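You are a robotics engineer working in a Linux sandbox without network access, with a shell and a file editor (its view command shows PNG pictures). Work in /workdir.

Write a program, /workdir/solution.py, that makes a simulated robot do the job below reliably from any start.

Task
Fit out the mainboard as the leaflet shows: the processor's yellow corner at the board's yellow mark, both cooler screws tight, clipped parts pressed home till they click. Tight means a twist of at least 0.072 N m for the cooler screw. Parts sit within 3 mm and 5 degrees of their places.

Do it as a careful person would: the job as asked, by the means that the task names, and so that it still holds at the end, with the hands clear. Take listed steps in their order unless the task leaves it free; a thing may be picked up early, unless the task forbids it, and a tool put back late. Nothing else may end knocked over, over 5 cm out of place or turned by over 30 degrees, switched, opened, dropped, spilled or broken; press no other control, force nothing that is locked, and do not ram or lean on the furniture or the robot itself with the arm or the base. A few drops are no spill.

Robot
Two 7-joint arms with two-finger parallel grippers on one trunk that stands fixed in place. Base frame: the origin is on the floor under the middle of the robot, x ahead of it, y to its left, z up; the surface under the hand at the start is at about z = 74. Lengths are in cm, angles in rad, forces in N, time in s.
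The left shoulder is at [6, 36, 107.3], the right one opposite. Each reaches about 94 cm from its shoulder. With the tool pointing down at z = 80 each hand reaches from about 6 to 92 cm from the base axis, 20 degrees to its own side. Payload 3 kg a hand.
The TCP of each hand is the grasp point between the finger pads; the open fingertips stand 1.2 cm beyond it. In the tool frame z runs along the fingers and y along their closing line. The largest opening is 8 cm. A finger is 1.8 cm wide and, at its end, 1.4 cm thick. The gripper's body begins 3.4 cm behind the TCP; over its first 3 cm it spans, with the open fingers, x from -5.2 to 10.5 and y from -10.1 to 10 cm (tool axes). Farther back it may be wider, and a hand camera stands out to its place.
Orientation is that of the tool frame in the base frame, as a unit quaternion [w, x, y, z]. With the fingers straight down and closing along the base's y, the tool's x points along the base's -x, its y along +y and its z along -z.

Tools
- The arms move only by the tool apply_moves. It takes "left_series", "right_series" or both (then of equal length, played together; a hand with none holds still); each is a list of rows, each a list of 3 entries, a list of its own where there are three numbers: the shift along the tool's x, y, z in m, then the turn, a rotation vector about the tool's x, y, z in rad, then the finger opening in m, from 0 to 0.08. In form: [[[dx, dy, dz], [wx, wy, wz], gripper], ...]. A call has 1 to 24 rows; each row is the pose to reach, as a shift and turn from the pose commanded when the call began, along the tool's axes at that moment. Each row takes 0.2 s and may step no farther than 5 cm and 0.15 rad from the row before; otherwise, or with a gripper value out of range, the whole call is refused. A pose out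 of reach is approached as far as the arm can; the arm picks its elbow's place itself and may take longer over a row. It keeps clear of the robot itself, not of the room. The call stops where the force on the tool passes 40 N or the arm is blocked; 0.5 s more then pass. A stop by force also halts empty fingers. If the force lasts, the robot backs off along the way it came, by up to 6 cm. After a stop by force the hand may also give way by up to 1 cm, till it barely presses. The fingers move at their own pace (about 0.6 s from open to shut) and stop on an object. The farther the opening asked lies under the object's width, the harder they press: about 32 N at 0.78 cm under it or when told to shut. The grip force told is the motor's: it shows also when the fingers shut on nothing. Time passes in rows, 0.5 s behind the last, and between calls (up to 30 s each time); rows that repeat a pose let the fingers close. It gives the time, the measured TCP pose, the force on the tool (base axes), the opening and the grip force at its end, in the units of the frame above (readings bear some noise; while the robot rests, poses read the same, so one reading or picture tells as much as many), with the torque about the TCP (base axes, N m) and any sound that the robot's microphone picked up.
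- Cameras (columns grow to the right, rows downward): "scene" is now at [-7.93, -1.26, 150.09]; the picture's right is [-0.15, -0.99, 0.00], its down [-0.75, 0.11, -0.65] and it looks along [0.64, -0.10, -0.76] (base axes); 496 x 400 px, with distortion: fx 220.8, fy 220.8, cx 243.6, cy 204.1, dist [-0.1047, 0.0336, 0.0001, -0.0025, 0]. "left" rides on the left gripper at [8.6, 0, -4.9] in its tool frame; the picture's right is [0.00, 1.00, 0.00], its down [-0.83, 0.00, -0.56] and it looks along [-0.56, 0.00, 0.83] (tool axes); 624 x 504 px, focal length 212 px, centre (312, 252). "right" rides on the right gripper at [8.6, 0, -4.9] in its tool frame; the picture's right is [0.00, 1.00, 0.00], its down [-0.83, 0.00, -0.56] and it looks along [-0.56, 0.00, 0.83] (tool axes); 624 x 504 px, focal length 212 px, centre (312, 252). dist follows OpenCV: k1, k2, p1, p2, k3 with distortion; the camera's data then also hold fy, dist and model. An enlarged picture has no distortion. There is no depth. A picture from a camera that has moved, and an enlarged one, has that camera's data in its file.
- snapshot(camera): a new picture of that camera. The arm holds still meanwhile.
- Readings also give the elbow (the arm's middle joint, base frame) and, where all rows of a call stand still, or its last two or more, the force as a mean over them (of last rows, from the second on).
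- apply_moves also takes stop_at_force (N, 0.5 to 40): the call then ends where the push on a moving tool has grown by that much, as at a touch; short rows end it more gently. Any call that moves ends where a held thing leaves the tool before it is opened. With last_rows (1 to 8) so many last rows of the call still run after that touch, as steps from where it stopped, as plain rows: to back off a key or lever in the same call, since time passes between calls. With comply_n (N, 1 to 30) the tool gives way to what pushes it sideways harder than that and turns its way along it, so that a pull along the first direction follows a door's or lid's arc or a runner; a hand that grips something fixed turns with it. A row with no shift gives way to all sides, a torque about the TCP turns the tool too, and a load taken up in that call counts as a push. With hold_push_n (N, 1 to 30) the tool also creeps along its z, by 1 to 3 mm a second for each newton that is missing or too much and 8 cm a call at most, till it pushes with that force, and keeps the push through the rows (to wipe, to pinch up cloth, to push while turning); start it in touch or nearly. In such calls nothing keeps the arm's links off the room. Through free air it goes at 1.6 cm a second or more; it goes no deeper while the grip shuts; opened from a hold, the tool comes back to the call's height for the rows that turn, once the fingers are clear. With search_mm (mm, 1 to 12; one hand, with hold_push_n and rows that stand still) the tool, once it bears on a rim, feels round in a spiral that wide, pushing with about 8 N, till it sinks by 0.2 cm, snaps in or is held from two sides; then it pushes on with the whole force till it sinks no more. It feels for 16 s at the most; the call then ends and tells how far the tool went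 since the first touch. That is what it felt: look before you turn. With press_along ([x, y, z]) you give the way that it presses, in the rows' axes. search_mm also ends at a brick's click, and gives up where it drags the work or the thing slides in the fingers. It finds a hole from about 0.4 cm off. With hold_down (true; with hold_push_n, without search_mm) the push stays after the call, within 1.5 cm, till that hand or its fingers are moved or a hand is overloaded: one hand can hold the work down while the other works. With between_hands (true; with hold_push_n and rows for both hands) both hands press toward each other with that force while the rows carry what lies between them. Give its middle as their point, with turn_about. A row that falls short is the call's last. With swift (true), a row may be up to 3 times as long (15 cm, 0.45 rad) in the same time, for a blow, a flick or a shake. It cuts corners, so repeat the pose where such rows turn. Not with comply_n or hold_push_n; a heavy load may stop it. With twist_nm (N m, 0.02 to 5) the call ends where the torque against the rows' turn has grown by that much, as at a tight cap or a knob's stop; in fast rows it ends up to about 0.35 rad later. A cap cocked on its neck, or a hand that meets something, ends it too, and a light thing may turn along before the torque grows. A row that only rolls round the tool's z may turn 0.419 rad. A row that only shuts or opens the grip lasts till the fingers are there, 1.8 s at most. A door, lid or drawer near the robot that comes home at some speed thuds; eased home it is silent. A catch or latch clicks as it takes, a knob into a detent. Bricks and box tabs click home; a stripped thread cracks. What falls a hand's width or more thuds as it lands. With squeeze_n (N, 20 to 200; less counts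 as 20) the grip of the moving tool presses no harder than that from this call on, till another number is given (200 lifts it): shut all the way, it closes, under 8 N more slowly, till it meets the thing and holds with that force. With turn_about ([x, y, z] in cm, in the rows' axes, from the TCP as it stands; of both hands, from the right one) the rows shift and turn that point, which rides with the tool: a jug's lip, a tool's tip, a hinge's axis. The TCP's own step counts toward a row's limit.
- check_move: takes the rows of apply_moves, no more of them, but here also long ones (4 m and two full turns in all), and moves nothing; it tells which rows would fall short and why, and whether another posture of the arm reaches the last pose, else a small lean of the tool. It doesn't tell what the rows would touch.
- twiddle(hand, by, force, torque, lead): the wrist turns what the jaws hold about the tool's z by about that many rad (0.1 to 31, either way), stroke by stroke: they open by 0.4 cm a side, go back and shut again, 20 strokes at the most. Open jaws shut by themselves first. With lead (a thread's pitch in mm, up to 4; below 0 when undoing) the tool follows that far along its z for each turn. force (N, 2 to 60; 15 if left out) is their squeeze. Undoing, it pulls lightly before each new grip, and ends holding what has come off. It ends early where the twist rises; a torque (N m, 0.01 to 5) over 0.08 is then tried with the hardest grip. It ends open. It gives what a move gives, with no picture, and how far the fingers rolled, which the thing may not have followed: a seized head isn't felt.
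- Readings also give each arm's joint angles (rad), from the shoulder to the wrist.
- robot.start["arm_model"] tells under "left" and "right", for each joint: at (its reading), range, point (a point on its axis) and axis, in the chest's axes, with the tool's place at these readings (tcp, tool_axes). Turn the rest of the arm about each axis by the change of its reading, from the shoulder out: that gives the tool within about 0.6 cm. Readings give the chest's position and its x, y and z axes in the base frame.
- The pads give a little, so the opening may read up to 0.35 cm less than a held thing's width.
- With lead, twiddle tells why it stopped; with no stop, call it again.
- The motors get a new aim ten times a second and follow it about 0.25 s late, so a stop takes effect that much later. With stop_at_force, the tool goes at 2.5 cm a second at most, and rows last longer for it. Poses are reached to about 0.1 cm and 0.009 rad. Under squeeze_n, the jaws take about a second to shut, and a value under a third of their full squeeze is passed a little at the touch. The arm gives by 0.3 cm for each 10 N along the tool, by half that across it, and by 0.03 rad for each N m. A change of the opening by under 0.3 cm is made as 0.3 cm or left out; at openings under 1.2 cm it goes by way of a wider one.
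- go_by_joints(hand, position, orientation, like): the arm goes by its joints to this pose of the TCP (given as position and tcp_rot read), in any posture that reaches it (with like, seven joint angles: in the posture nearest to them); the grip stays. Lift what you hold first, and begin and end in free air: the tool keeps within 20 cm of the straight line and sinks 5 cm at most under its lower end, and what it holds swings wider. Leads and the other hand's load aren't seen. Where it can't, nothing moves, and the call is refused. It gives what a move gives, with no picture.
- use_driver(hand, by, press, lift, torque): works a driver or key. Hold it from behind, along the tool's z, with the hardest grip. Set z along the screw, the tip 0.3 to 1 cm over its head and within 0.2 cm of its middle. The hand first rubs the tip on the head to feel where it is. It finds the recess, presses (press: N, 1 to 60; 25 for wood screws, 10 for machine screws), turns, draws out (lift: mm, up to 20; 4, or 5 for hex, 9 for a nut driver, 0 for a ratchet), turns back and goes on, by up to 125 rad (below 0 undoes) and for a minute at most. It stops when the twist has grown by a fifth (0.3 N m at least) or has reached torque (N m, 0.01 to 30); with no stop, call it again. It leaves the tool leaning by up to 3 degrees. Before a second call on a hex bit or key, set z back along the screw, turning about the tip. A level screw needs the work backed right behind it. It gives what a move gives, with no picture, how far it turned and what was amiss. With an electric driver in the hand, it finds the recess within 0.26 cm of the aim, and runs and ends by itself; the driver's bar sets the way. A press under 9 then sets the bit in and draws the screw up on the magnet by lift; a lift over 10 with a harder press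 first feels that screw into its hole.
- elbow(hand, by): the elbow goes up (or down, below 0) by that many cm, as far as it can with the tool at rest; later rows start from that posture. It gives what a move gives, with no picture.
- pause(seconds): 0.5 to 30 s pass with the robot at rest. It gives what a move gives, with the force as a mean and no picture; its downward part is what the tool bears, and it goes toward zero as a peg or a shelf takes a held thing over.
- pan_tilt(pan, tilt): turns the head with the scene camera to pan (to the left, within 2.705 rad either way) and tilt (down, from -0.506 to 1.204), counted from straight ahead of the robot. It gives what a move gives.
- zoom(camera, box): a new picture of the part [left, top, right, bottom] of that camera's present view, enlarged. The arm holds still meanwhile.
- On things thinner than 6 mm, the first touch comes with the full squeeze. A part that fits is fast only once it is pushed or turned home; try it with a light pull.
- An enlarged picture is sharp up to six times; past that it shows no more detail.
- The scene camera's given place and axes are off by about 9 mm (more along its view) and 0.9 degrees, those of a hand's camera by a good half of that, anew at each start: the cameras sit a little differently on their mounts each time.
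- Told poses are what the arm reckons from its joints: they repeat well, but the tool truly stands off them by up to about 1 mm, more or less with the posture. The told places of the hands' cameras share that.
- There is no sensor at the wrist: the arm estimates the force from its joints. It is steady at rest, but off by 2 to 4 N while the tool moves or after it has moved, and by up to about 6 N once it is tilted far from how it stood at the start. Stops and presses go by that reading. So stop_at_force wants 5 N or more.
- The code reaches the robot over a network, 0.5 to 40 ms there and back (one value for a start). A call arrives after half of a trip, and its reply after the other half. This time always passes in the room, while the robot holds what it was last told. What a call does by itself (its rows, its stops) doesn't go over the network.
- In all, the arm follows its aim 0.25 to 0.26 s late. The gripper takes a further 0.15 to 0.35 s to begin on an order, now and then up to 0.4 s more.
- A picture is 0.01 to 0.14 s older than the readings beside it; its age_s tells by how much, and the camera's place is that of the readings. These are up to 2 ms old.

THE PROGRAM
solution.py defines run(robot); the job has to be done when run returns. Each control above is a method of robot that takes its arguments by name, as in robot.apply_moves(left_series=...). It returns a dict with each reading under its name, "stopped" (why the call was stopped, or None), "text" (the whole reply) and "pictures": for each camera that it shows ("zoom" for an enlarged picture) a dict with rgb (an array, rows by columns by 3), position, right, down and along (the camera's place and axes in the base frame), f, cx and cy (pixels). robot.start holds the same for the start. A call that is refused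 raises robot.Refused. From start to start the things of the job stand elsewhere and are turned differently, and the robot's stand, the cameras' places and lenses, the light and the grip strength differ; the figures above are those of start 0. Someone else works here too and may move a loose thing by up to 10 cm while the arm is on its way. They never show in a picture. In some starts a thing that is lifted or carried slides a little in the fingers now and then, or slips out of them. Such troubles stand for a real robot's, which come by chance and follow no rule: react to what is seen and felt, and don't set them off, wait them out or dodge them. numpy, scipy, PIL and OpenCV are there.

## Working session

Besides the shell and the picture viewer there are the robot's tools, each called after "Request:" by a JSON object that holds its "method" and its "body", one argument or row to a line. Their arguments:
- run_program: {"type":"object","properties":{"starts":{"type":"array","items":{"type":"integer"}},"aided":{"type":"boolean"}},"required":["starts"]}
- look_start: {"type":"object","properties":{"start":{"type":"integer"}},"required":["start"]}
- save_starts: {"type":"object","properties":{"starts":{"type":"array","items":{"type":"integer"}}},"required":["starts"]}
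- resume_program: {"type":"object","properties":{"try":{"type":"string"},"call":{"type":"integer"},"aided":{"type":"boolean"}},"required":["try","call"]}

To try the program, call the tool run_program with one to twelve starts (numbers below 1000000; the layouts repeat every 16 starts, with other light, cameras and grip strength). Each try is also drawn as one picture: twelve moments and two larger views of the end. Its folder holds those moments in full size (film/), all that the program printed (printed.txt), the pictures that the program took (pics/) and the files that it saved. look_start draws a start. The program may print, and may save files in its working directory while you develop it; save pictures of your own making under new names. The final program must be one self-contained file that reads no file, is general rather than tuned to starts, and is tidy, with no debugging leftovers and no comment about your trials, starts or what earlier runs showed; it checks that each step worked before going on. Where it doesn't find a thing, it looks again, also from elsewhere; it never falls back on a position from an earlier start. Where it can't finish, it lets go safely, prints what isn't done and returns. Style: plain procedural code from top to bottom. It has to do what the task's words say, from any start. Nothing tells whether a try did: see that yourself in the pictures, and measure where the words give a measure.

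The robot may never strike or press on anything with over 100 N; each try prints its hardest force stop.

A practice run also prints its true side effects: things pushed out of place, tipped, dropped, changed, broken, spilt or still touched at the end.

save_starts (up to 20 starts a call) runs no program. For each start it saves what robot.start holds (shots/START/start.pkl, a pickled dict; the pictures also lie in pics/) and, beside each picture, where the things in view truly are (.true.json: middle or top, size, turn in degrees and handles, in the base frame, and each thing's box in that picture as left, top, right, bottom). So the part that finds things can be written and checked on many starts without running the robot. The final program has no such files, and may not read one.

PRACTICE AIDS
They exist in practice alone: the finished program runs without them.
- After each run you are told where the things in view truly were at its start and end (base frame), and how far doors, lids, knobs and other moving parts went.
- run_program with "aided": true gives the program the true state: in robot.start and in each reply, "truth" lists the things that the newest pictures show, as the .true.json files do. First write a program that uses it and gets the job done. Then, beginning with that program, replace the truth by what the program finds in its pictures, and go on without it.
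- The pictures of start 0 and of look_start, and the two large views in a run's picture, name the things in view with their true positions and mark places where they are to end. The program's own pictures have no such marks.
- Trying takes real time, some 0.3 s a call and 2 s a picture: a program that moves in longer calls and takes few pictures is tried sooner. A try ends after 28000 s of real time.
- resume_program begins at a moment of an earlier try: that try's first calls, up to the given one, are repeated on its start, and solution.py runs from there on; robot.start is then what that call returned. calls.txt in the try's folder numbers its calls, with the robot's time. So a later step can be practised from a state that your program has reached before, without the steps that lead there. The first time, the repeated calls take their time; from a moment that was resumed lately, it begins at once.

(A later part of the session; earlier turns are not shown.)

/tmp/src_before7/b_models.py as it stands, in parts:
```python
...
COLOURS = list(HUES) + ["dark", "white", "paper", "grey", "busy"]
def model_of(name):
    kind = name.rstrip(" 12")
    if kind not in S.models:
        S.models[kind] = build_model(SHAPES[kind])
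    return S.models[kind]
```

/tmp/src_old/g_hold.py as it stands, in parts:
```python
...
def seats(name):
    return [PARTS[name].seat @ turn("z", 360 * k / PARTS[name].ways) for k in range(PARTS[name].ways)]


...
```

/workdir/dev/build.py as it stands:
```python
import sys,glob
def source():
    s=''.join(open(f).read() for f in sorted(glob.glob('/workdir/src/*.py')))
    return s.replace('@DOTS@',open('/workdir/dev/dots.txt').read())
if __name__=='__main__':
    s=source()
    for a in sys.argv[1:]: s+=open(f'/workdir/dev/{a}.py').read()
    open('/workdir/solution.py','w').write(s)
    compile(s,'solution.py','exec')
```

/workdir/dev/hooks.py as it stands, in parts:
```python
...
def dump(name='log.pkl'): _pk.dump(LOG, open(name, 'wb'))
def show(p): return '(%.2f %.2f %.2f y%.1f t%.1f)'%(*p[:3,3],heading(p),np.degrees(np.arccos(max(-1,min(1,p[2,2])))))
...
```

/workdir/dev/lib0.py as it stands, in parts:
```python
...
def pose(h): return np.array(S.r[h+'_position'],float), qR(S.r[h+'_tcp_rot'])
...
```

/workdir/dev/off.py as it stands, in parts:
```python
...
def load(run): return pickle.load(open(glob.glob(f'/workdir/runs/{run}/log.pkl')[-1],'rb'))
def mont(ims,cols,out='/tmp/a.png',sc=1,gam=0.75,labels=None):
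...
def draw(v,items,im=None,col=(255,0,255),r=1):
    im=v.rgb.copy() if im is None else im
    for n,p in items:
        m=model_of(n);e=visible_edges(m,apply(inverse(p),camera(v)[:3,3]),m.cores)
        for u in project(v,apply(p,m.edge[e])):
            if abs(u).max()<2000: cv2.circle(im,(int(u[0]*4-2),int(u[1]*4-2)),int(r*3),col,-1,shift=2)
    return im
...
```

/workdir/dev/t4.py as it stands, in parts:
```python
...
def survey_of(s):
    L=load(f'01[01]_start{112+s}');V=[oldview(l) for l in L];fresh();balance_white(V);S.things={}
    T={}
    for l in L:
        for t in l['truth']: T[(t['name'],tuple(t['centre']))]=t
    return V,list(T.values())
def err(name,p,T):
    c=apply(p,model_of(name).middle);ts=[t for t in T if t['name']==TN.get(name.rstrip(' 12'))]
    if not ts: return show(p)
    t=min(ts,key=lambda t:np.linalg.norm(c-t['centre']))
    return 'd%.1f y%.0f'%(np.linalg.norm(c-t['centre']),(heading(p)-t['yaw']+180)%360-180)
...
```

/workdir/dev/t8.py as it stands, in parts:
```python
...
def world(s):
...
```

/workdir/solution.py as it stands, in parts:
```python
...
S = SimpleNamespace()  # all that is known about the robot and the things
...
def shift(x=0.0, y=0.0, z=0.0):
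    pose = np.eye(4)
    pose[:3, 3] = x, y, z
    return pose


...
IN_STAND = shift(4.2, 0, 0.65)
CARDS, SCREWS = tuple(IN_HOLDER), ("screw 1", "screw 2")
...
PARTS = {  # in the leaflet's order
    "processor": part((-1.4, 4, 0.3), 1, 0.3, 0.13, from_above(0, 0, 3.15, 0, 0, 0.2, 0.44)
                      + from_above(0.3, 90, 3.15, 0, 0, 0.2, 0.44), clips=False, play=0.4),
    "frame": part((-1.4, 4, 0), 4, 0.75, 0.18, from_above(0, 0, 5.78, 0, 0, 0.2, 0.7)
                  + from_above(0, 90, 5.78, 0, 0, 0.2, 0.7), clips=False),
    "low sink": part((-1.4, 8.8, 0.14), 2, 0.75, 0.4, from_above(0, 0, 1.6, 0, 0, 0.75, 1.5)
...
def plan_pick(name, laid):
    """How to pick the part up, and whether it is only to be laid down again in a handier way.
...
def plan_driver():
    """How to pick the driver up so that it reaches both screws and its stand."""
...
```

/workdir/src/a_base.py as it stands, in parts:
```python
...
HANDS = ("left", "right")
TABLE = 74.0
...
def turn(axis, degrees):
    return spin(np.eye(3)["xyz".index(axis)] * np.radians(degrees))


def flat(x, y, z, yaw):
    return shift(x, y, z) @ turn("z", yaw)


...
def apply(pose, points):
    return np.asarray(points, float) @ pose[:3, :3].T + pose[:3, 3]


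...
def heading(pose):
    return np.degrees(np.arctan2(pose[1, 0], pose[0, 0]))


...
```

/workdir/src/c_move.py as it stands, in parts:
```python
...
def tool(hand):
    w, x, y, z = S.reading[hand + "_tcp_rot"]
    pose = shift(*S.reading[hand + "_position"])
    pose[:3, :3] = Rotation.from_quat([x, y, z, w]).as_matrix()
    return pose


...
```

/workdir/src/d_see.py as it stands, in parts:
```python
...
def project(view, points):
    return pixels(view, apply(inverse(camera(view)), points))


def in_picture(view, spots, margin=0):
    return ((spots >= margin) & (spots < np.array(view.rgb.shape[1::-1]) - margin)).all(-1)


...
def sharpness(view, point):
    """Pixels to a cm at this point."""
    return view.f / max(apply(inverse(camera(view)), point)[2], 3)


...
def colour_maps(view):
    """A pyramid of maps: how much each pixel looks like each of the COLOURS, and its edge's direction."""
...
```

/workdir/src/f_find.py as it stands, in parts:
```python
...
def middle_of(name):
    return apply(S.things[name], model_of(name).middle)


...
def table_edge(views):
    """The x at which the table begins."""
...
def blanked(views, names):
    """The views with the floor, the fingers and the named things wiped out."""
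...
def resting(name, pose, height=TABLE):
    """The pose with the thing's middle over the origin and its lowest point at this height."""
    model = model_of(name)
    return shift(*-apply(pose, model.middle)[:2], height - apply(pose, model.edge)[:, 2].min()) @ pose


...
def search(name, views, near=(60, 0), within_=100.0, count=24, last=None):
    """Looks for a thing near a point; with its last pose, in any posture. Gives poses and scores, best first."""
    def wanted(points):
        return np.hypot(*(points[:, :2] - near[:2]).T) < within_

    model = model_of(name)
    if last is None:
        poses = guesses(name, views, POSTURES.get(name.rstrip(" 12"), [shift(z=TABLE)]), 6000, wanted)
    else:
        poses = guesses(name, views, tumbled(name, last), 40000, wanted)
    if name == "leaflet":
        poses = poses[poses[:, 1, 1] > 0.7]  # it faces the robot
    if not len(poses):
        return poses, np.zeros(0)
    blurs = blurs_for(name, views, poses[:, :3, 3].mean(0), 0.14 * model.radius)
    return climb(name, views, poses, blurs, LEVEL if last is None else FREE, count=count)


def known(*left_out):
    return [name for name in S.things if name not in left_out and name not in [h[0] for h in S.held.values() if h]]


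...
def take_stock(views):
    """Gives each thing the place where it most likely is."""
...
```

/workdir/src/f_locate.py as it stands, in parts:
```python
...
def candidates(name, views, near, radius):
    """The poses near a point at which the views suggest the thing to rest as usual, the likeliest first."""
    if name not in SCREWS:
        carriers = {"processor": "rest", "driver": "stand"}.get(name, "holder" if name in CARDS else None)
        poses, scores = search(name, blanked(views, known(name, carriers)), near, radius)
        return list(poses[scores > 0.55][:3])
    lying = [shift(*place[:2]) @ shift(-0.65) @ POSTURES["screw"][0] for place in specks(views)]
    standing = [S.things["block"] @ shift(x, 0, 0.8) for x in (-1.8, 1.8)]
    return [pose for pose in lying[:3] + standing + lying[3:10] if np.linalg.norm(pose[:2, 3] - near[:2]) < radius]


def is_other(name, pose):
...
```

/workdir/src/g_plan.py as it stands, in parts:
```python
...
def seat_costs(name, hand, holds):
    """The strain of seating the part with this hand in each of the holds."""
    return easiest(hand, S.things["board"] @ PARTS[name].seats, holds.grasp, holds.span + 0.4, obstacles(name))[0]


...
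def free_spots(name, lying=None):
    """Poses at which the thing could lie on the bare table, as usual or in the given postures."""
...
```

```bash
cd /workdir; cat > dev/lint.py <<'EOF'
import sys,dis,builtins,types,re
src=open(sys.argv[1] if len(sys.argv)>1 else '/workdir/solution.py').read()
code=compile(src,'s','exec');defined=set();used=set()
def walk(c):
    for i in dis.get_instructions(c):
        if i.opname in('STORE_NAME','STORE_GLOBAL'): defined.add(i.argval)
        if i.opname in('LOAD_GLOBAL','LOAD_NAME'): used.add(i.argval)
    for k in c.co_consts:
        if isinstance(k,types.CodeType): walk(k)
walk(code)
print('undefined',used-defined-set(dir(builtins)));print('unused',defined-used)
a=set(re.findall(r'\bS\.(\w+)',src));print('S',sorted(a))
print('long',[i+1 for i,l in enumerate(src.split('\n')) if len(l)>120 and '#dbg' not in l][:30])
EOF
python3 - <<'EOF'
def sub(path, old, new, count=1):
    s=open(path).read()
    assert old in s, (path, old[:60])
    open(path,'w').write(s.replace(old,new,count))
sub('/workdir/src/f_locate.py','''    standing = [S.things["block"] @ shift(x, 0, 0.8) for x in (-1.8, 1.8)]
''','''    standing = [S.things["block"] @ shift(x, 0, 0.8) for x in (-1.8, 1.8)]
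    if "cooler" in S.seats:
        standing += [S.things["board"] @ PARTS[screw].seats[0] for screw in SCREWS]
''')
EOF
python3 dev/build.py hooks; python3 dev/lint.py
cat > dev/t8b.py <<'EOF'
exec(open('/workdir/dev/t8.py').read().split("if __name__=='__main__':\n  for")[0])
_print=print
def print(*a,**k): pass
def desc(plan,aside=False): return '%s%s lean%.0f'%(plan.hand[0],' ASIDE'*aside,np.degrees(np.arccos(-(plan.pose@plan.hold.reach)[2,2])))
if __name__=='__main__':
  for s in map(int,sys.argv[1:]):
    world(s);S.tried=[];S.in_stand=IN_STAND;out=[]
    for name in PARTS:
        t=time.time()
        try:
            plan,aside=plan_pick(name,False);d=desc(plan,aside)
            if d[1:]!=' lean0': out.append(name+': '+d)
        except Trouble as e: out.append('TROUBLE %s'%e)
        if time.time()-t>4: out.append('slow %s %.1f'%(name,time.time()-t))
        S.things[name]=S.things['board']@PARTS[name].seats[0]
        if name=='screw 2':
            try: out.append('driver '+desc(plan_driver()))
            except Trouble as e: out.append('TROUBLE %s'%e)
    _print(s,'; '.join(out),flush=True)
EOF
ls /tmp/things*.pkl | wc -l; (python3 dev/t8b.py 0 1 2 3 4 5 6 7 > /tmp/o1.txt 2>&1 &  python3 dev/t8b.py 8 9 10 11 12 13 14 15 > /tmp/o2.txt 2>&1; wait); cat /tmp/o1.txt /tmp/o2.txt
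```

```text
undefined set()
unused {'__firstlineno__', 'restore', '__doc__', '__static_attributes__', '__module__', '__qualname__', '_os'}
S ['aim', 'arms', 'balance', 'calls', 'chest', 'doubt', 'held', 'in_stand', 'lost', 'models', 'mount', 'opening', 'origin', 'plain', 'random', 'reading', 'resting', 'robot', 'seats', 'sounds', 'survey', 'table_edge', 'things', 'tight', 'tried', 'troubles', 'truth']
long [1392, 1730, 2309, 2313, 2324, 2338, 2349, 2352, 2357]
16
0 tall sink: r lean12; chipset sink: l lean12; slow screw 1 7.0; slow screw 2 9.0; driver r lean12
1 chipset sink: l lean12; slow screw 1 7.0; slow screw 2 9.6; driver r lean0; video card: r lean37
2 drive sink: l lean12; chipset sink: l lean12; slow screw 1 7.0; slow screw 2 8.7; driver r lean0; memory 1: r lean12; memory 2: r lean12
/workdir/dev/t8b.py:4: RuntimeWarning: invalid value encountered in arccos
  def desc(plan,aside=False): return '%s%s lean%.0f'%(plan.hand[0],' ASIDE'*aside,np.degrees(np.arccos(-(plan.pose@plan.hold.reach)[2,2])))
3 frame: r leannan; tall sink: l lean12; drive sink: r lean12; chipset sink: r lean12; slow screw 1 6.9; slow screw 2 8.4; driver r lean0; fan: l lean24; memory 1: r lean12; memory 2: r lean12; video card: r lean12
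4 tall sink: l leannan; chipset sink: r lean12; cooler: l leannan; slow screw 1 6.9; slow screw 2 8.8; driver r lean0; fan: l leannan; memory 1: r lean12; memory 2: r lean12
5 chipset sink: l lean12; slow screw 2 8.3; driver r lean0; video card: r lean30
6 processor: r leannan; tall sink: r leannan; chipset sink: r lean12; slow screw 1 6.2; slow screw 2 7.9; driver r leannan; fan: l lean12; memory 1: r lean12; memory 2: r lean12; video card: r lean12
7 frame: r lean12; low sink: r lean12; chipset sink: r lean12; cooler: l leannan; slow screw 1 6.2; slow screw 2 8.3; driver r lean0; memory 1: r lean12; memory 2: r lean12
8 chipset sink: l lean12; slow screw 1 6.8; slow screw 2 8.5; driver r lean0; video card: r lean11
9 TROUBLE the processor offers no hold; TROUBLE no hand can take the low sink; tall sink: r ASIDE lean24; TROUBLE no hand can take the chipset sink; TROUBLE no hand can take the cooler; TROUBLE no hand can take the screw 1; slow screw 1 16.2; TROUBLE no hand can take the screw 2; slow screw 2 19.6; driver r lean24; TROUBLE no hand can take the fan; slow fan 4.8; video card: r ASIDE lean0
/workdir/dev/t8b.py:4: RuntimeWarning: invalid value encountered in arccos
  def desc(plan,aside=False): return '%s%s lean%.0f'%(plan.hand[0],' ASIDE'*aside,np.degrees(np.arccos(-(plan.pose@plan.hold.reach)[2,2])))
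10 low sink: r leannan; chipset sink: l lean12; slow screw 1 7.1; slow screw 2 9.2; driver r lean0; memory 1: r lean12; memory 2: r lean12; network card: r lean12; video card: r lean25
11 low sink: l lean12; tall sink: r leannan; chipset sink: l lean12; cooler: l ASIDE lean36; slow screw 1 7.3; slow screw 2 9.0; driver r lean24
12 low sink: l lean12; tall sink: l lean12; chipset sink: l lean12; slow screw 1 6.7; screw 2: r ASIDE lean24; slow screw 2 8.0; driver r lean12; memory 1: r lean12
13 frame: l leannan; slow screw 1 6.8; slow screw 2 8.4; driver r lean24
14 chipset sink: l lean12; cooler: l lean24; slow screw 1 6.6; slow screw 2 8.2; driver r lean24; memory 1: r leannan; memory 2: r leannan; network card: r leannan; video card: r lean28
15 TROUBLE the processor offers no hold; TROUBLE no hand can take the frame; TROUBLE no hand can take the low sink; tall sink: l ASIDE lean36; TROUBLE no hand can take the drive sink; TROUBLE no hand can take the chipset sink; TROUBLE no hand can take the cooler; TROUBLE no hand can take the screw 1; slow screw 1 15.7; TROUBLE no hand can take the screw 2; slow screw 2 19.1; driver r lean36; fan: l ASIDE lean48; memory 1: r lean36; memory 2: r lean36; TROUBLE no hand can take the video card; slow video card 18.3
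```

```bash
cd /workdir; cat > /tmp/q.py <<'EOF'
exec(open('/workdir/dev/t8.py').read().split("if __name__=='__main__':\n  for")[0])
for s in (9,15,13):
    world(s);T=pickle.load(open(f'/tmp/things{s}.pkl','rb'))[2]
    print(s,{n:show(S.things[n]) for n in ('board','leaflet','stand','holder')},[(t['name'],t['centre'],t['yaw']) for t in T if any(k in t['name'] for k in('mainboard','leaflet','stand'))])
EOF
python3 /tmp/q.py; cat dev/t4.py
```

```text
9 {'board': '(72.47 -0.53 75.60 y-90.8 t0.0)', 'leaflet': '(48.42 38.91 74.40 y-0.2 t30.0)', 'stand': '(92.35 -40.90 74.00 y-89.7 t0.0)', 'holder': '(72.99 -29.88 74.00 y-105.0 t0.0)'} [('bare mainboard', [73.0, -0.8, 76.1], -90.0)]
15 {'board': '(56.01 -15.21 75.60 y84.8 t0.0)', 'leaflet': '(43.35 6.82 74.40 y0.2 t30.0)', 'stand': '(91.30 -51.44 74.00 y-77.4 t0.0)', 'holder': '(67.18 -43.60 74.00 y-88.9 t0.0)'} [('bare mainboard', [56.7, -15.0, 76.1], 85.0)]
13 {'board': '(64.91 -9.65 75.60 y4.5 t0.0)', 'leaflet': '(91.01 -5.23 74.40 y-5.5 t30.0)', 'stand': '(88.82 -46.28 74.00 y-91.5 t0.0)', 'holder': '(60.89 -36.41 74.00 y-87.3 t0.0)'} [('bare mainboard', [64.4, -10.0, 76.1], 5.0)]
exec(open('/workdir/dev/off.py').read())
TN={'board':'bare mainboard','processor':'processor','frame':'socket frame','cooler':'processor cooler','tall sink':'tall regulator heat sink','low sink':'low regulator heat sink','chipset sink':'chipset heat sink','drive sink':'drive heat sink','screw':'cooler screw','fan':'cooler fan','memory':'memory stick','video card':'video card','network card':'network card','rest':'processor rest'}
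def survey_of(s):
    L=load(f'01[01]_start{112+s}');V=[oldview(l) for l in L];fresh();balance_white(V);S.things={}
    T={}
    for l in L:
        for t in l['truth']: T[(t['name'],tuple(t['centre']))]=t
    return V,list(T.values())
def err(name,p,T):
    c=apply(p,model_of(name).middle);ts=[t for t in T if t['name']==TN.get(name.rstrip(' 12'))]
    if not ts: return show(p)
    t=min(ts,key=lambda t:np.linalg.norm(c-t['centre']))
    return 'd%.1f y%.0f'%(np.linalg.norm(c-t['centre']),(heading(p)-t['yaw']+180)%360-180)
if __name__=='__main__':
  for s in map(int,sys.argv[2:]):
    V,T=survey_of(s)
    for name in sys.argv[1].split(','):
        t=time.time();P,sc=search(name,V)
        print(s,name,'%.1fs'%(time.time()-t),' | '.join('%.2f %s'%(c,err(name,p,T)) for p,c in zip(P[:3],sc)))
```

```bash
cd /workdir; grep -l "things{s}.pkl','wb'" dev/*.py; f=$(grep -l "things{s}.pkl','wb'" dev/*.py | head -1); cat $f
```

```text
dev/t5.py
dev/t7.py
exec(open('/workdir/dev/t4.py').read().split("if __name__")[0])
for s in map(int,sys.argv[1:]):
    V,T=survey_of(s);out=[];t=time.time();S.table_edge=table_edge(V);out.append('edge %.1f'%S.table_edge)
    for name in "board,stand,memory 1,memory 2,leaflet,video card,block,rest,frame,low sink,tall sink,drive sink,chipset sink,fan,cooler,screw 1,screw 2".split(','):
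        W=blanked(V,[n for n in S.things if n!='holder' or name!='video card'])
        P,sc=search(name,W,*((middle_of('holder'),25) if name=='video card' else ()))
        S.things[name]=P[0]
        if name=='stand': S.things['driver']=P[0]@IN_STAND
        if name=='memory 2':
            poses = np.array([S.things[stick] @ inverse(IN_HOLDER[place]) for stick in ("memory 1", "memory 2") for place in ("memory 1", "memory 2")])
            a,b=climb("holder", V, poses, [0.3, 0.15]);S.things['holder']=a[0];out.append('holder %s %s'%(b[:3],show(a[0])));S.things['network card']=a[0]@IN_HOLDER['network card'];out.append('net '+err('network card',S.things['network card'],T))
        far=[c for p,c in zip(P,sc) if np.linalg.norm(apply(p,model_of(name).middle)-apply(P[0],model_of(name).middle))>3]
        e=err(name,P[0],T)
        if name in ('leaflet','screw 1','screw 2','video card','cooler','block') or (e[0]=='d' and float(e[1:].split()[0])>1.3): out.append('%s %.2f/%.2f %s'%(name,sc[0],far[0] if far else 0,e))
    print(s,'%.0fs'%(time.time()-t),'; '.join(out))
    pickle.dump(S.things,open(f'/tmp/things{s}.pkl','wb'))
```

```bash
cd /workdir; cat > dev/t10.py <<'EOF'
exec(open('/workdir/dev/t4.py').read().split("if __name__")[0])
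_print=print
def print(*a,**k): pass
for s in map(int,sys.argv[1:]):
    V,T=survey_of(s);S.table_edge=table_edge(V);S.held=dict.fromkeys(HANDS);S.seats={}
    S.things={'board':search('board',blanked(V,[]))[0][0]}
    take_stock(V)
    bad=[n+' '+err(n,S.things[n],T) for n in S.things if err(n,S.things[n],T)[0]=='d' and float(err(n,S.things[n],T)[1:].split()[0])>1.5]
    _print(s,'leaflet',show(S.things['leaflet']),'stand',show(S.things['stand']),bad,flush=True)
    pickle.dump((S.things,S.table_edge,T),open(f'/tmp/things{s}.pkl','wb'))
EOF
(python3 dev/t10.py 0 1 2 3 4 5 6 7 > /tmp/o1.txt 2>&1 &  python3 dev/t10.py 8 9 10 11 12 13 14 15 > /tmp/o2.txt 2>&1; wait); cat /tmp/o1.txt /tmp/o2.txt; sed -i 's/np.arccos(-(plan.pose@plan.hold.reach)\[2,2\])/np.arccos(min(1,-(plan.pose@plan.hold.reach)[2,2]))/; s/>4: out/>12: out/' dev/t8b.py; (python3 dev/t8b.py 9 > /tmp/o1.txt 2>&1 & python3 dev/t8b.py 15 >/tmp/o2.txt 2>&1; wait); cat /tmp/o1.txt /tmp/o2.txt
```

```text
0 leaflet (76.18 -17.31 74.40 y0.1 t30.0) stand (83.02 -51.70 74.00 y-81.7 t0.0) []
1 leaflet (82.96 -5.20 74.40 y0.0 t30.0) stand (78.52 -40.93 74.00 y-88.2 t0.0) []
2 leaflet (71.80 -3.02 74.40 y0.3 t30.0) stand (70.76 -49.41 74.00 y-51.6 t0.0) []
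3 leaflet (79.31 -17.75 74.40 y-2.5 t30.0) stand (73.54 -55.04 74.00 y-85.5 t0.0) []
4 leaflet (79.36 -6.01 74.40 y0.1 t30.0) stand (73.81 -53.90 74.00 y-106.6 t0.0) []
5 leaflet (82.85 -10.20 74.40 y1.0 t30.0) stand (80.24 -47.18 74.00 y-85.0 t0.0) []
6 leaflet (74.82 -9.21 74.40 y-10.1 t30.0) stand (71.01 -46.62 74.00 y-94.4 t0.0) []
7 leaflet (75.76 -13.36 74.40 y0.1 t30.0) stand (67.54 -57.40 74.00 y-83.8 t0.0) []
8 leaflet (84.67 -6.42 74.40 y-3.8 t30.0) stand (75.56 -48.25 74.00 y-96.7 t0.0) []
9 leaflet (48.10 -24.79 74.40 y-0.7 t30.0) stand (92.19 -40.73 74.00 y-89.0 t0.0) ['frame d46.7 y161']
10 leaflet (76.27 -15.09 74.40 y-7.7 t30.0) stand (72.97 -54.12 74.00 y-102.3 t0.0) []
11 leaflet (90.10 -3.24 74.40 y8.7 t30.0) stand (90.99 -39.30 74.00 y-95.0 t0.0) []
12 leaflet (83.16 -12.92 74.40 y0.5 t30.0) stand (86.37 -50.23 74.00 y-85.5 t0.0) []
13 leaflet (90.94 -5.22 74.40 y-5.4 t30.0) stand (88.80 -46.28 74.00 y-91.3 t0.0) []
14 leaflet (85.17 -6.69 74.40 y0.3 t30.0) stand (87.56 -43.96 74.00 y-68.0 t0.0) []
15 leaflet (43.36 6.52 74.40 y0.5 t30.0) stand (91.36 -51.46 74.00 y-77.0 t0.0) ['rest d30.2 y-95', 'low sink d53.4 y-95', 'fan d33.9 y16', 'processor d30.2 y-95']
9 TROUBLE no hand can take the frame; low sink: l lean12; chipset sink: l ASIDE lean0; screw 1: l ASIDE lean0; screw 2: l ASIDE lean0; driver r lean24; fan: l lean36; TROUBLE no hand can take the memory 1; TROUBLE no hand can take the memory 2; TROUBLE no hand can take the network card; TROUBLE no hand can take the video card
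15 TROUBLE the processor offers no hold; frame: l ASIDE lean48; TROUBLE no hand can take the low sink; tall sink: l ASIDE lean24; TROUBLE no hand can take the drive sink; TROUBLE no hand can take the chipset sink; TROUBLE no hand can take the cooler; TROUBLE no hand can take the screw 1; slow screw 1 15.8; TROUBLE no hand can take the screw 2; slow screw 2 19.2; driver r lean36; fan: l ASIDE lean48; memory 1: r lean36; memory 2: r lean36; TROUBLE no hand can take the video card; slow video card 18.1
```

```bash
cd /workdir; cat > /tmp/q.py <<'EOF'
exec(open('/workdir/dev/t4.py').read().split("if __name__")[0])
ims=[]
for s in (9,15):
    V,T=survey_of(s);S.table_edge=table_edge(V);S.held=dict.fromkeys(HANDS);S.seats={}
    S.things=pickle.load(open(f'/tmp/things{s}.pkl','rb'))[0]
    print(s,[(t['name'],t['centre']) for t in T if 'leaf' in t['name']],[v.tool[:3,3].round() for v in V])
    for k in (2,5,6): ims.append(draw(V[k],[('leaflet',S.things['leaflet'])]))
mont(ims,3,sc=0.6)
EOF
python3 /tmp/q.py
```

```text
9 [] [array([ 41., -38., 108.]), array([ 58., -38., 108.]), array([ 75., -38., 108.]), array([ 40.,  36., 108.]), array([ 59.,  36., 108.]), array([ 75.,  36., 108.]), array([ 75.,   2., 108.]), array([ 59.,   2., 108.]), array([ 41.,   2., 108.])]
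15 [] [array([ 41., -38., 108.]), array([ 59., -38., 108.]), array([ 75., -38., 108.]), array([ 41.,  36., 108.]), array([ 58.,  36., 108.]), array([ 75.,  36., 108.]), array([ 75.,   2., 108.]), array([ 59.,   2., 108.]), array([ 41.,   2., 108.])]
```

View /tmp/a.png

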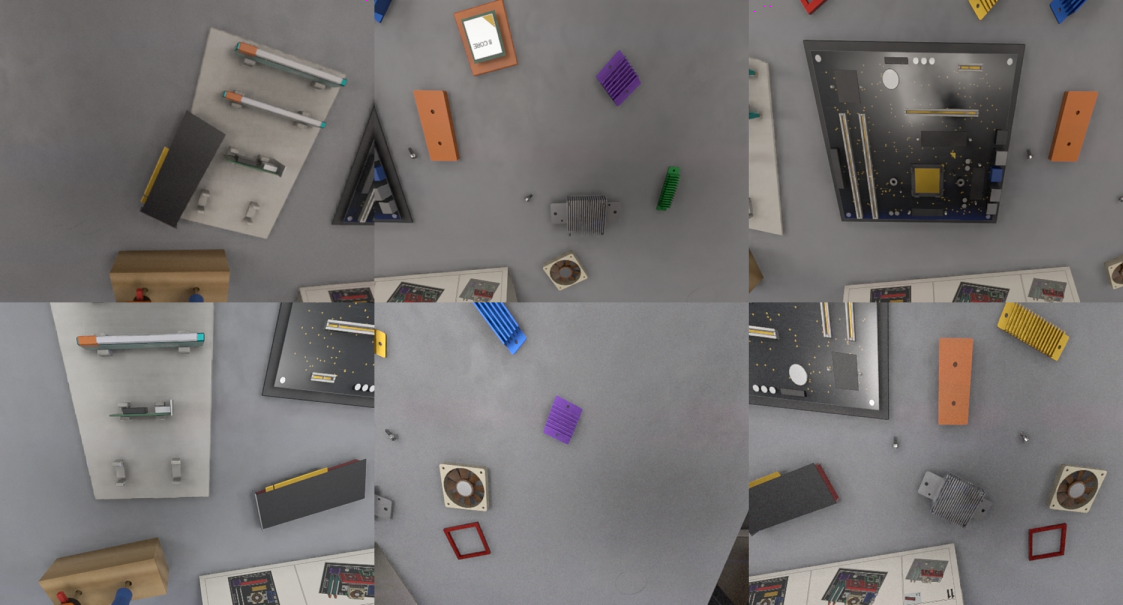

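```bash
cd /workdir; python3 - <<'EOF'
def sub(path, old, new, count=1):
    s=open(path).read()
    assert old in s, (path, old[:60])
    open(path,'w').write(s.replace(old,new,count))
sub('src/f_find.py','''        poses = poses[poses[:, 1, 1] > 0.7]  # it faces the robot
''','''        poses = poses[(poses[:, 1, 1] > 0.7) & (poses[:, 0, 3] > near[0] - 18)]  # it faces the robot
''')
EOF
cat > /tmp/q.py <<'EOF'
exec(open('/workdir/dev/t4.py').read().split("if __name__")[0])
ims=[]
for s in range(16):
    V,T=survey_of(s);S.table_edge=table_edge(V);S.held=dict.fromkeys(HANDS);S.seats={}
    S.things=pickle.load(open(f'/tmp/things{s}.pkl','rb'))[0];b=middle_of('board')
    P,sc=search('leaflet',blanked(V,['board','stand','driver','holder']),b+[35,0,0],28)
    print(s,b[:2].round(),[(round(float(c),2),*(p[:2,3]-b[:2]).round().tolist(),round(heading(p))) for p,c in zip(P[:3],sc)])
    if s in(9,15,11,13):ims.append(draw(V[6],[('leaflet',P[0])],r=2))
mont(ims,4,sc=0.45)
EOF
python3 /tmp/q.py
```

```text
0 [ 59. -15.] [(1.13, 17.0, -3.0, 0), (0.99, 18.0, 2.0, 2), (0.97, 18.0, -13.0, -2)]
1 [60. -0.] [(0.97, 23.0, -5.0, 0), (0.87, 23.0, -8.0, 3), (0.82, 23.0, -14.0, 0)]
2 [ 52. -10.] [(1.14, 20.0, 7.0, 1), (0.73, 26.0, 7.0, 14), (0.69, 24.0, 16.0, 59)]
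3 [ 52. -14.] [(1.22, 28.0, -4.0, -2), (1.08, 28.0, 2.0, -3), (0.99, 28.0, -12.0, -4)]
4 [ 47. -16.] [(1.09, 32.0, 10.0, -1), (0.94, 32.0, 1.0, -1), (0.94, 32.0, 6.0, -1)]
5 [ 56. -10.] [(1.17, 27.0, -0.0, 1), (1.01, 27.0, 6.0, 2), (1.01, 27.0, 5.0, 1)]
6 [ 51. -10.] [(1.12, 24.0, 1.0, -11), (0.81, 32.0, 2.0, -14), (0.72, 30.0, -2.0, -32)]
7 [ 42. -13.] [(1.2, 34.0, -0.0, 0), (1.03, 34.0, 5.0, 1), (0.99, 34.0, -9.0, -2)]
8 [66. -1.] [(0.87, 19.0, -0.0, -2), (0.86, 19.0, -6.0, -2), (0.73, 19.0, -11.0, -5)]
9 [72. -1.] [(0.68, 22.0, 5.0, 6), (0.64, 22.0, 6.0, 7), (0.62, 21.0, 19.0, 8)]
10 [ 53. -14.] [(1.17, 24.0, -1.0, -8), (1.02, 24.0, 4.0, -7), (0.95, 25.0, 7.0, -8)]
11 [67. -3.] [(1.02, 23.0, -1.0, 9), (0.86, 22.0, 4.0, 8), (0.55, 20.0, -4.0, 20)]
12 [ 60. -15.] [(0.98, 23.0, 1.0, 3), (0.87, 23.0, 6.0, 6), (0.81, 23.0, 1.0, -4)]
13 [ 65. -10.] [(0.82, 26.0, 3.0, -7), (0.78, 26.0, 5.0, -7), (0.67, 25.0, -5.0, -8)]
14 [65. -3.] [(0.81, 21.0, -3.0, 1), (0.78, 20.0, 2.0, 2), (0.63, 20.0, 9.0, 5)]
15 [ 56. -15.] [(0.75, 34.0, -0.0, 11), (0.63, 33.0, 6.0, 13), (0.6, 26.0, -2.0, 14)]
```

View /tmp/a.png

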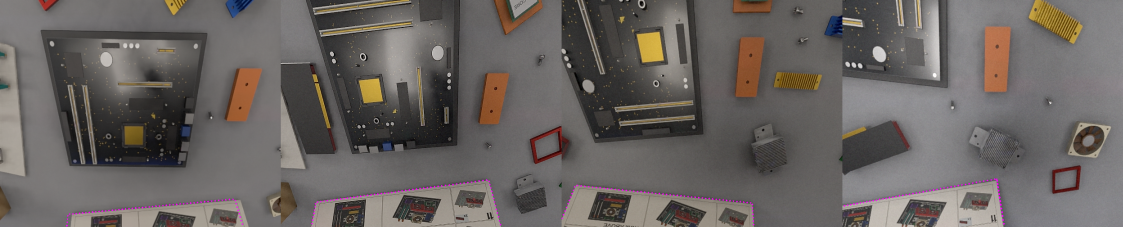

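```bash
cd /workdir; sed -i 's/near\[0\] - 18)/near[0] - 22)/' src/f_find.py; (python3 dev/t10.py 9 8 0 > /tmp/o1.txt 2>&1 &  python3 dev/t10.py 15 13 14 > /tmp/o2.txt 2>&1; wait); cat /tmp/o1.txt /tmp/o2.txt; (python3 dev/t8b.py 9 > /tmp/o1.txt 2>&1 & python3 dev/t8b.py 15 >/tmp/o2.txt 2>&1; wait); cat /tmp/o1.txt /tmp/o2.txt
cat > dev/t11.py <<'EOF'
exec(open('/workdir/dev/t8b.py').read().split("if __name__=='__main__':\n  for s in map(int,sys.argv[1:]):\n    world(s);S.tried")[0])
s=int(sys.argv[1])
world(s);S.tried=[];S.in_stand=IN_STAND
sides={'x90':turn('x',90),'x-90':turn('x',-90),'y90':turn('y',90),'y-90':turn('y',-90),'down':turn('x',180)}
for name in list(PARTS):
    if name in('memory 2',):
        S.things[name]=S.things['board']@PARTS[name].seats[0];continue
    out=[];m=model_of(name);spot=apply(free_spots(name,[shift(z=TABLE)])[0],m.middle)
    depth={'x90':1,'x-90':1,'y90':0,'y-90':0,'down':2}
    for k,R in sides.items():
        if m.half[depth[k]]>2.1*m.half.min() or name in SCREWS and k!='down' or name=='frame': continue
        for yaw in (20,130):
            S.things[name]=flat(*spot[:2],0,yaw)@resting(name,R);t=time.time()
            try:
                plan,aside=plan_pick(name,False);d=desc(plan,aside)
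                if not aside and not np.isfinite(seat_costs(name,plan.hand,SimpleNamespace(grasp=plan.hold.grasp[None],span=np.array([plan.hold.span])))[0]): d+=' PASS'
            except Trouble as e: d='NONE'
            out.append('%s:%s%s'%(k,d,' %.0fs'%(time.time()-t) if time.time()-t>10 else ''))
    _print(name,spot[:2].round(),'; '.join(out),flush=True)
    S.things[name]=S.things['board']@PARTS[name].seats[0]
    if name=='screw 2':
        spot=apply(free_spots('fan')[0],[0,0,0]);old=S.things['driver']
        for yaw in (0,90,180,270):
            S.things['driver']=flat(40,-30,0,yaw)@resting('driver',turn('y',90))
            try: _print('driver',yaw,desc(plan_driver()))
            except Trouble as e: _print('driver',yaw,e)
        S.things['driver']=old
EOF
timeout 500 python3 dev/t11.py 1
```

```text
9 leaflet (94.63 4.44 74.40 y6.5 t30.0) stand (92.19 -40.73 74.00 y-89.0 t0.0) []
8 leaflet (84.59 -6.41 74.40 y-4.0 t30.0) stand (75.56 -48.25 74.00 y-96.7 t0.0) []
0 leaflet (76.22 -17.37 74.40 y0.1 t30.0) stand (83.02 -51.70 74.00 y-81.7 t0.0) []
15 leaflet (90.37 -15.23 74.40 y11.0 t30.0) stand (91.36 -51.46 74.00 y-77.0 t0.0) ['fan d93.2 y-40']
13 leaflet (90.84 -4.95 74.40 y-6.9 t30.0) stand (88.80 -46.28 74.00 y-91.3 t0.0) []
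14 leaflet (85.26 -6.65 74.40 y-0.1 t30.0) stand (87.56 -43.96 74.00 y-68.0 t0.0) []
9 low sink: l lean12; chipset sink: l lean12; screw 2: l ASIDE lean0; driver r lean24; fan: l lean36; video card: r ASIDE lean0
15 frame: l lean12; chipset sink: l lean12; driver r lean36
processor [44.  0.] down:r lean0 PASS; down:r lean0 PASS
frame [ 45. -39.] 
low sink [57. 27.] x90:l lean0 PASS; x90:l lean0 PASS; x-90:l lean0 PASS; x-90:l lean0 PASS; down:l lean0 PASS; down:l lean0 PASS
tall sink [57. 27.] y90:l lean0 PASS; y90:l lean0 PASS; y-90:l lean0 PASS; y-90:l lean0 PASS; down:l lean0 PASS; down:l lean0 PASS
drive sink [45. 27.] down:r lean0 PASS; down:r lean0 PASS
chipset sink [44.  9.] down:r lean0 PASS; down:r lean0 PASS
cooler [48. 30.] x90:l lean54; x90:l lean54; x-90:l lean54; x-90:l lean54; down:r lean0 PASS; down:r lean0 PASS
screw 1 [42.  0.] down:r lean0 PASS 15s; down:r lean0 PASS 15s
screw 2 [42.  0.] down:r lean0 PASS 19s; down:r lean0 PASS 19s
driver 0 r lean12
driver 90 r lean12
driver 180 r lean12
driver 270 r lean54
fan [46. 27.] down:r lean0 PASS; down:r lean0 PASS
memory 1 [48. 33.] y90:r lean12 PASS; y90:r lean12 PASS; y-90:r lean12 PASS; y-90:r lean12 PASS
network card [46. 30.] x90:l lean12 PASS; x90:r lean0 PASS; x-90:r lean0 PASS; x-90:r lean0 PASS
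video card [50. 33.] x90:l lean0 PASS; x90:l lean12 PASS; x-90:l lean0 PASS; x-90:l lean12 PASS
```

```bash
cd /workdir; cat > /tmp/q.py <<'EOF'
exec(open('/workdir/dev/t4.py').read().split("if __name__")[0])
for s in range(16):
    V,T=survey_of(s);S.table_edge=table_edge(V);S.held=dict.fromkeys(HANDS);S.seats={}
    S.things=pickle.load(open(f'/tmp/things{s}.pkl','rb'))[0]
    if s==15: print(show(S.things['fan']))
    out=[]
    for name in ('fan','cooler'):
        W=blanked(V,known('fan','cooler') if name=='fan' else known('cooler'))
        for k in range(4):
            P,sc=search(name,W)
            out.append('%.2f %s'%(sc[0],err(name,P[0],T)[:5]))
    print(s,out)
EOF
python3 /tmp/q.py
```

```text
0 ['0.87 d0.6 ', '0.87 d0.6 ', '0.87 d0.6 ', '0.87 d0.6 ', '0.95 d0.6 ', '0.96 d0.7 ', '0.96 d0.7 ', '0.95 d0.6 ']
1 ['0.75 d1.1 ', '0.74 d1.1 ', '0.75 d1.1 ', '0.75 d1.1 ', '0.89 d0.8 ', '0.91 d0.9 ', '0.91 d0.8 ', '0.89 d0.8 ']
2 ['0.92 d0.4 ', '0.92 d0.4 ', '0.93 d0.4 ', '0.92 d0.4 ', '0.99 d0.3 ', '0.98 d0.3 ', '0.98 d0.3 ', '0.98 d0.3 ']
3 ['0.72 d0.6 ', '0.70 d1.0 ', '0.72 d0.6 ', '0.71 d1.0 ', '0.98 d0.6 ', '0.97 d0.6 ', '0.97 d0.6 ', '0.97 d0.6 ']
4 ['0.79 d0.5 ', '0.79 d0.5 ', '0.79 d0.5 ', '0.79 d0.5 ', '1.04 d0.5 ', '1.04 d0.3 ', '1.04 d0.3 ', '1.05 d0.4 ']
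5 ['1.10 d0.4 ', '1.10 d0.4 ', '1.09 d0.4 ', '1.10 d0.4 ', '0.99 d0.4 ', '0.99 d0.4 ', '0.99 d0.4 ', '0.99 d0.4 ']
6 ['1.15 d0.8 ', '1.16 d0.8 ', '1.14 d0.8 ', '1.15 d0.8 ', '1.11 d0.7 ', '1.11 d0.7 ', '1.11 d0.7 ', '1.11 d0.7 ']
7 ['0.72 d0.4 ', '0.72 d0.4 ', '0.72 d0.4 ', '0.73 d0.4 ', '1.08 d0.5 ', '1.08 d0.5 ', '1.08 d0.6 ', '1.08 d0.5 ']
8 ['0.98 d0.2 ', '0.98 d0.2 ', '0.98 d0.2 ', '0.98 d0.2 ', '1.08 d0.2 ', '1.08 d0.2 ', '1.09 d0.2 ', '1.08 d0.2 ']
9 ['0.92 d0.4 ', '0.92 d0.4 ', '0.92 d0.4 ', '0.91 d0.4 ', '0.93 d0.5 ', '0.93 d0.5 ', '0.92 d0.5 ', '0.92 d0.5 ']
10 ['0.75 d0.3 ', '0.76 d0.3 ', '0.76 d0.3 ', '0.76 d0.3 ', '0.87 d0.3 ', '0.87 d0.2 ', '0.87 d0.2 ', '0.86 d0.1 ']
11 ['1.07 d0.4 ', '1.07 d0.4 ', '1.07 d0.4 ', '1.06 d0.3 ', '0.93 d0.3 ', '0.94 d0.4 ', '0.94 d0.4 ', '0.93 d0.3 ']
12 ['0.90 d0.5 ', '0.89 d0.5 ', '0.90 d0.5 ', '0.90 d0.5 ', '1.06 d0.6 ', '1.05 d0.5 ', '1.06 d0.6 ', '1.05 d0.5 ']
13 ['1.20 d0.7 ', '1.19 d0.7 ', '1.19 d0.7 ', '1.19 d0.7 ', '0.85 d0.7 ', '0.85 d0.7 ', '0.85 d0.7 ', '0.84 d0.7 ']
14 ['1.11 d0.6 ', '1.12 d0.6 ', '1.12 d0.6 ', '1.12 d0.6 ', '0.84 d0.5 ', '0.85 d0.6 ', '0.85 d0.5 ', '0.86 d0.5 ']
(65.55 -70.03 74.00 y133.6 t0.0)
15 ['0.66 d93.1', '0.66 d93.4', '0.65 d93.2', '0.65 d94.6', '0.97 d0.3 ', '0.96 d0.3 ', '0.97 d0.3 ', '0.96 d0.3 ']
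```

```bash
cd /workdir; cat > /tmp/q.py <<'EOF'
exec(open('/workdir/dev/t4.py').read().split("if __name__")[0])
ims=[]
for s in (15,1,7,3,10,13):
    V,T=survey_of(s);S.table_edge=table_edge(V);S.held=dict.fromkeys(HANDS);S.seats={}
    S.things=pickle.load(open(f'/tmp/things{s}.pkl','rb'))[0]
    W=blanked(V,known('fan','cooler'))
    P,sc=search('fan',W)
    t=[t for t in T if t['name']=='cooler fan'][0]
    Q,sq=search('fan',W,np.array(t['centre']),5)
    print(s,sc.round(2),sq[0],[err('fan',p,T) for p in P])
    v=max(V,key=lambda v:in_picture(v,project(v,t['centre']),20)*sharpness(v,t['centre']))
    u=project(v,t['centre']).astype(int);sl=np.s_[max(0,u[1]-50):u[1]+50,max(0,u[0]-50):u[0]+50]
    M=colour_maps(v)[0].astype(np.float32)
    ims.append(np.vstack([v.rgb[sl]]+[np.dstack([255*M[sl][...,COLOURS.index(c)]]*3) for c in('white','brown')]))
    print(v.rgb[u[1],u[0]],np.median(v.rgb.reshape(-1,3),0))
mont(ims,6,sc=1.6,gam=1)
EOF
python3 /tmp/q.py
```

```text
15 [0.66 0.65 0.63 0.63] 0.6306879766621519 ['d93.1 y-35', 'd94.2 y41', 'd0.6 y179', 'd0.8 y-93']
[167 166 162] [108. 107. 111.]
1 [0.75 0.74 0.72 0.71] 0.7478102055241909 ['d1.1 y90', 'd1.1 y0', 'd1.1 y180', 'd1.2 y-91']
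[65 47 36] [100.  95.  92.]
7 [0.72 0.71 0.69 0.68] 0.7166505864537401 ['d0.4 y86', 'd0.4 y-3', 'd0.4 y-93', 'd0.4 y178']
[199 191 175] [92. 88. 82.]
3 [0.72 0.66 0.65 0.65] 0.7018873370731756 ['d0.6 y0', 'd0.8 y86', 'd0.8 y-87', 'd0.6 y179']
[54 51 50] [86. 81. 80.]
10 [0.75 0.75 0.74 0.73] 0.7577869420037613 ['d0.3 y-91', 'd0.3 y90', 'd0.3 y178', 'd0.4 y-1']
[195 197 197] [78. 78. 79.]
13 [1.2  1.19 1.19 1.19] 1.1924911086348526 ['d0.7 y89', 'd0.7 y180', 'd0.7 y-91', 'd0.8 y-0']
[113 111 104] [68. 65. 63.]
```

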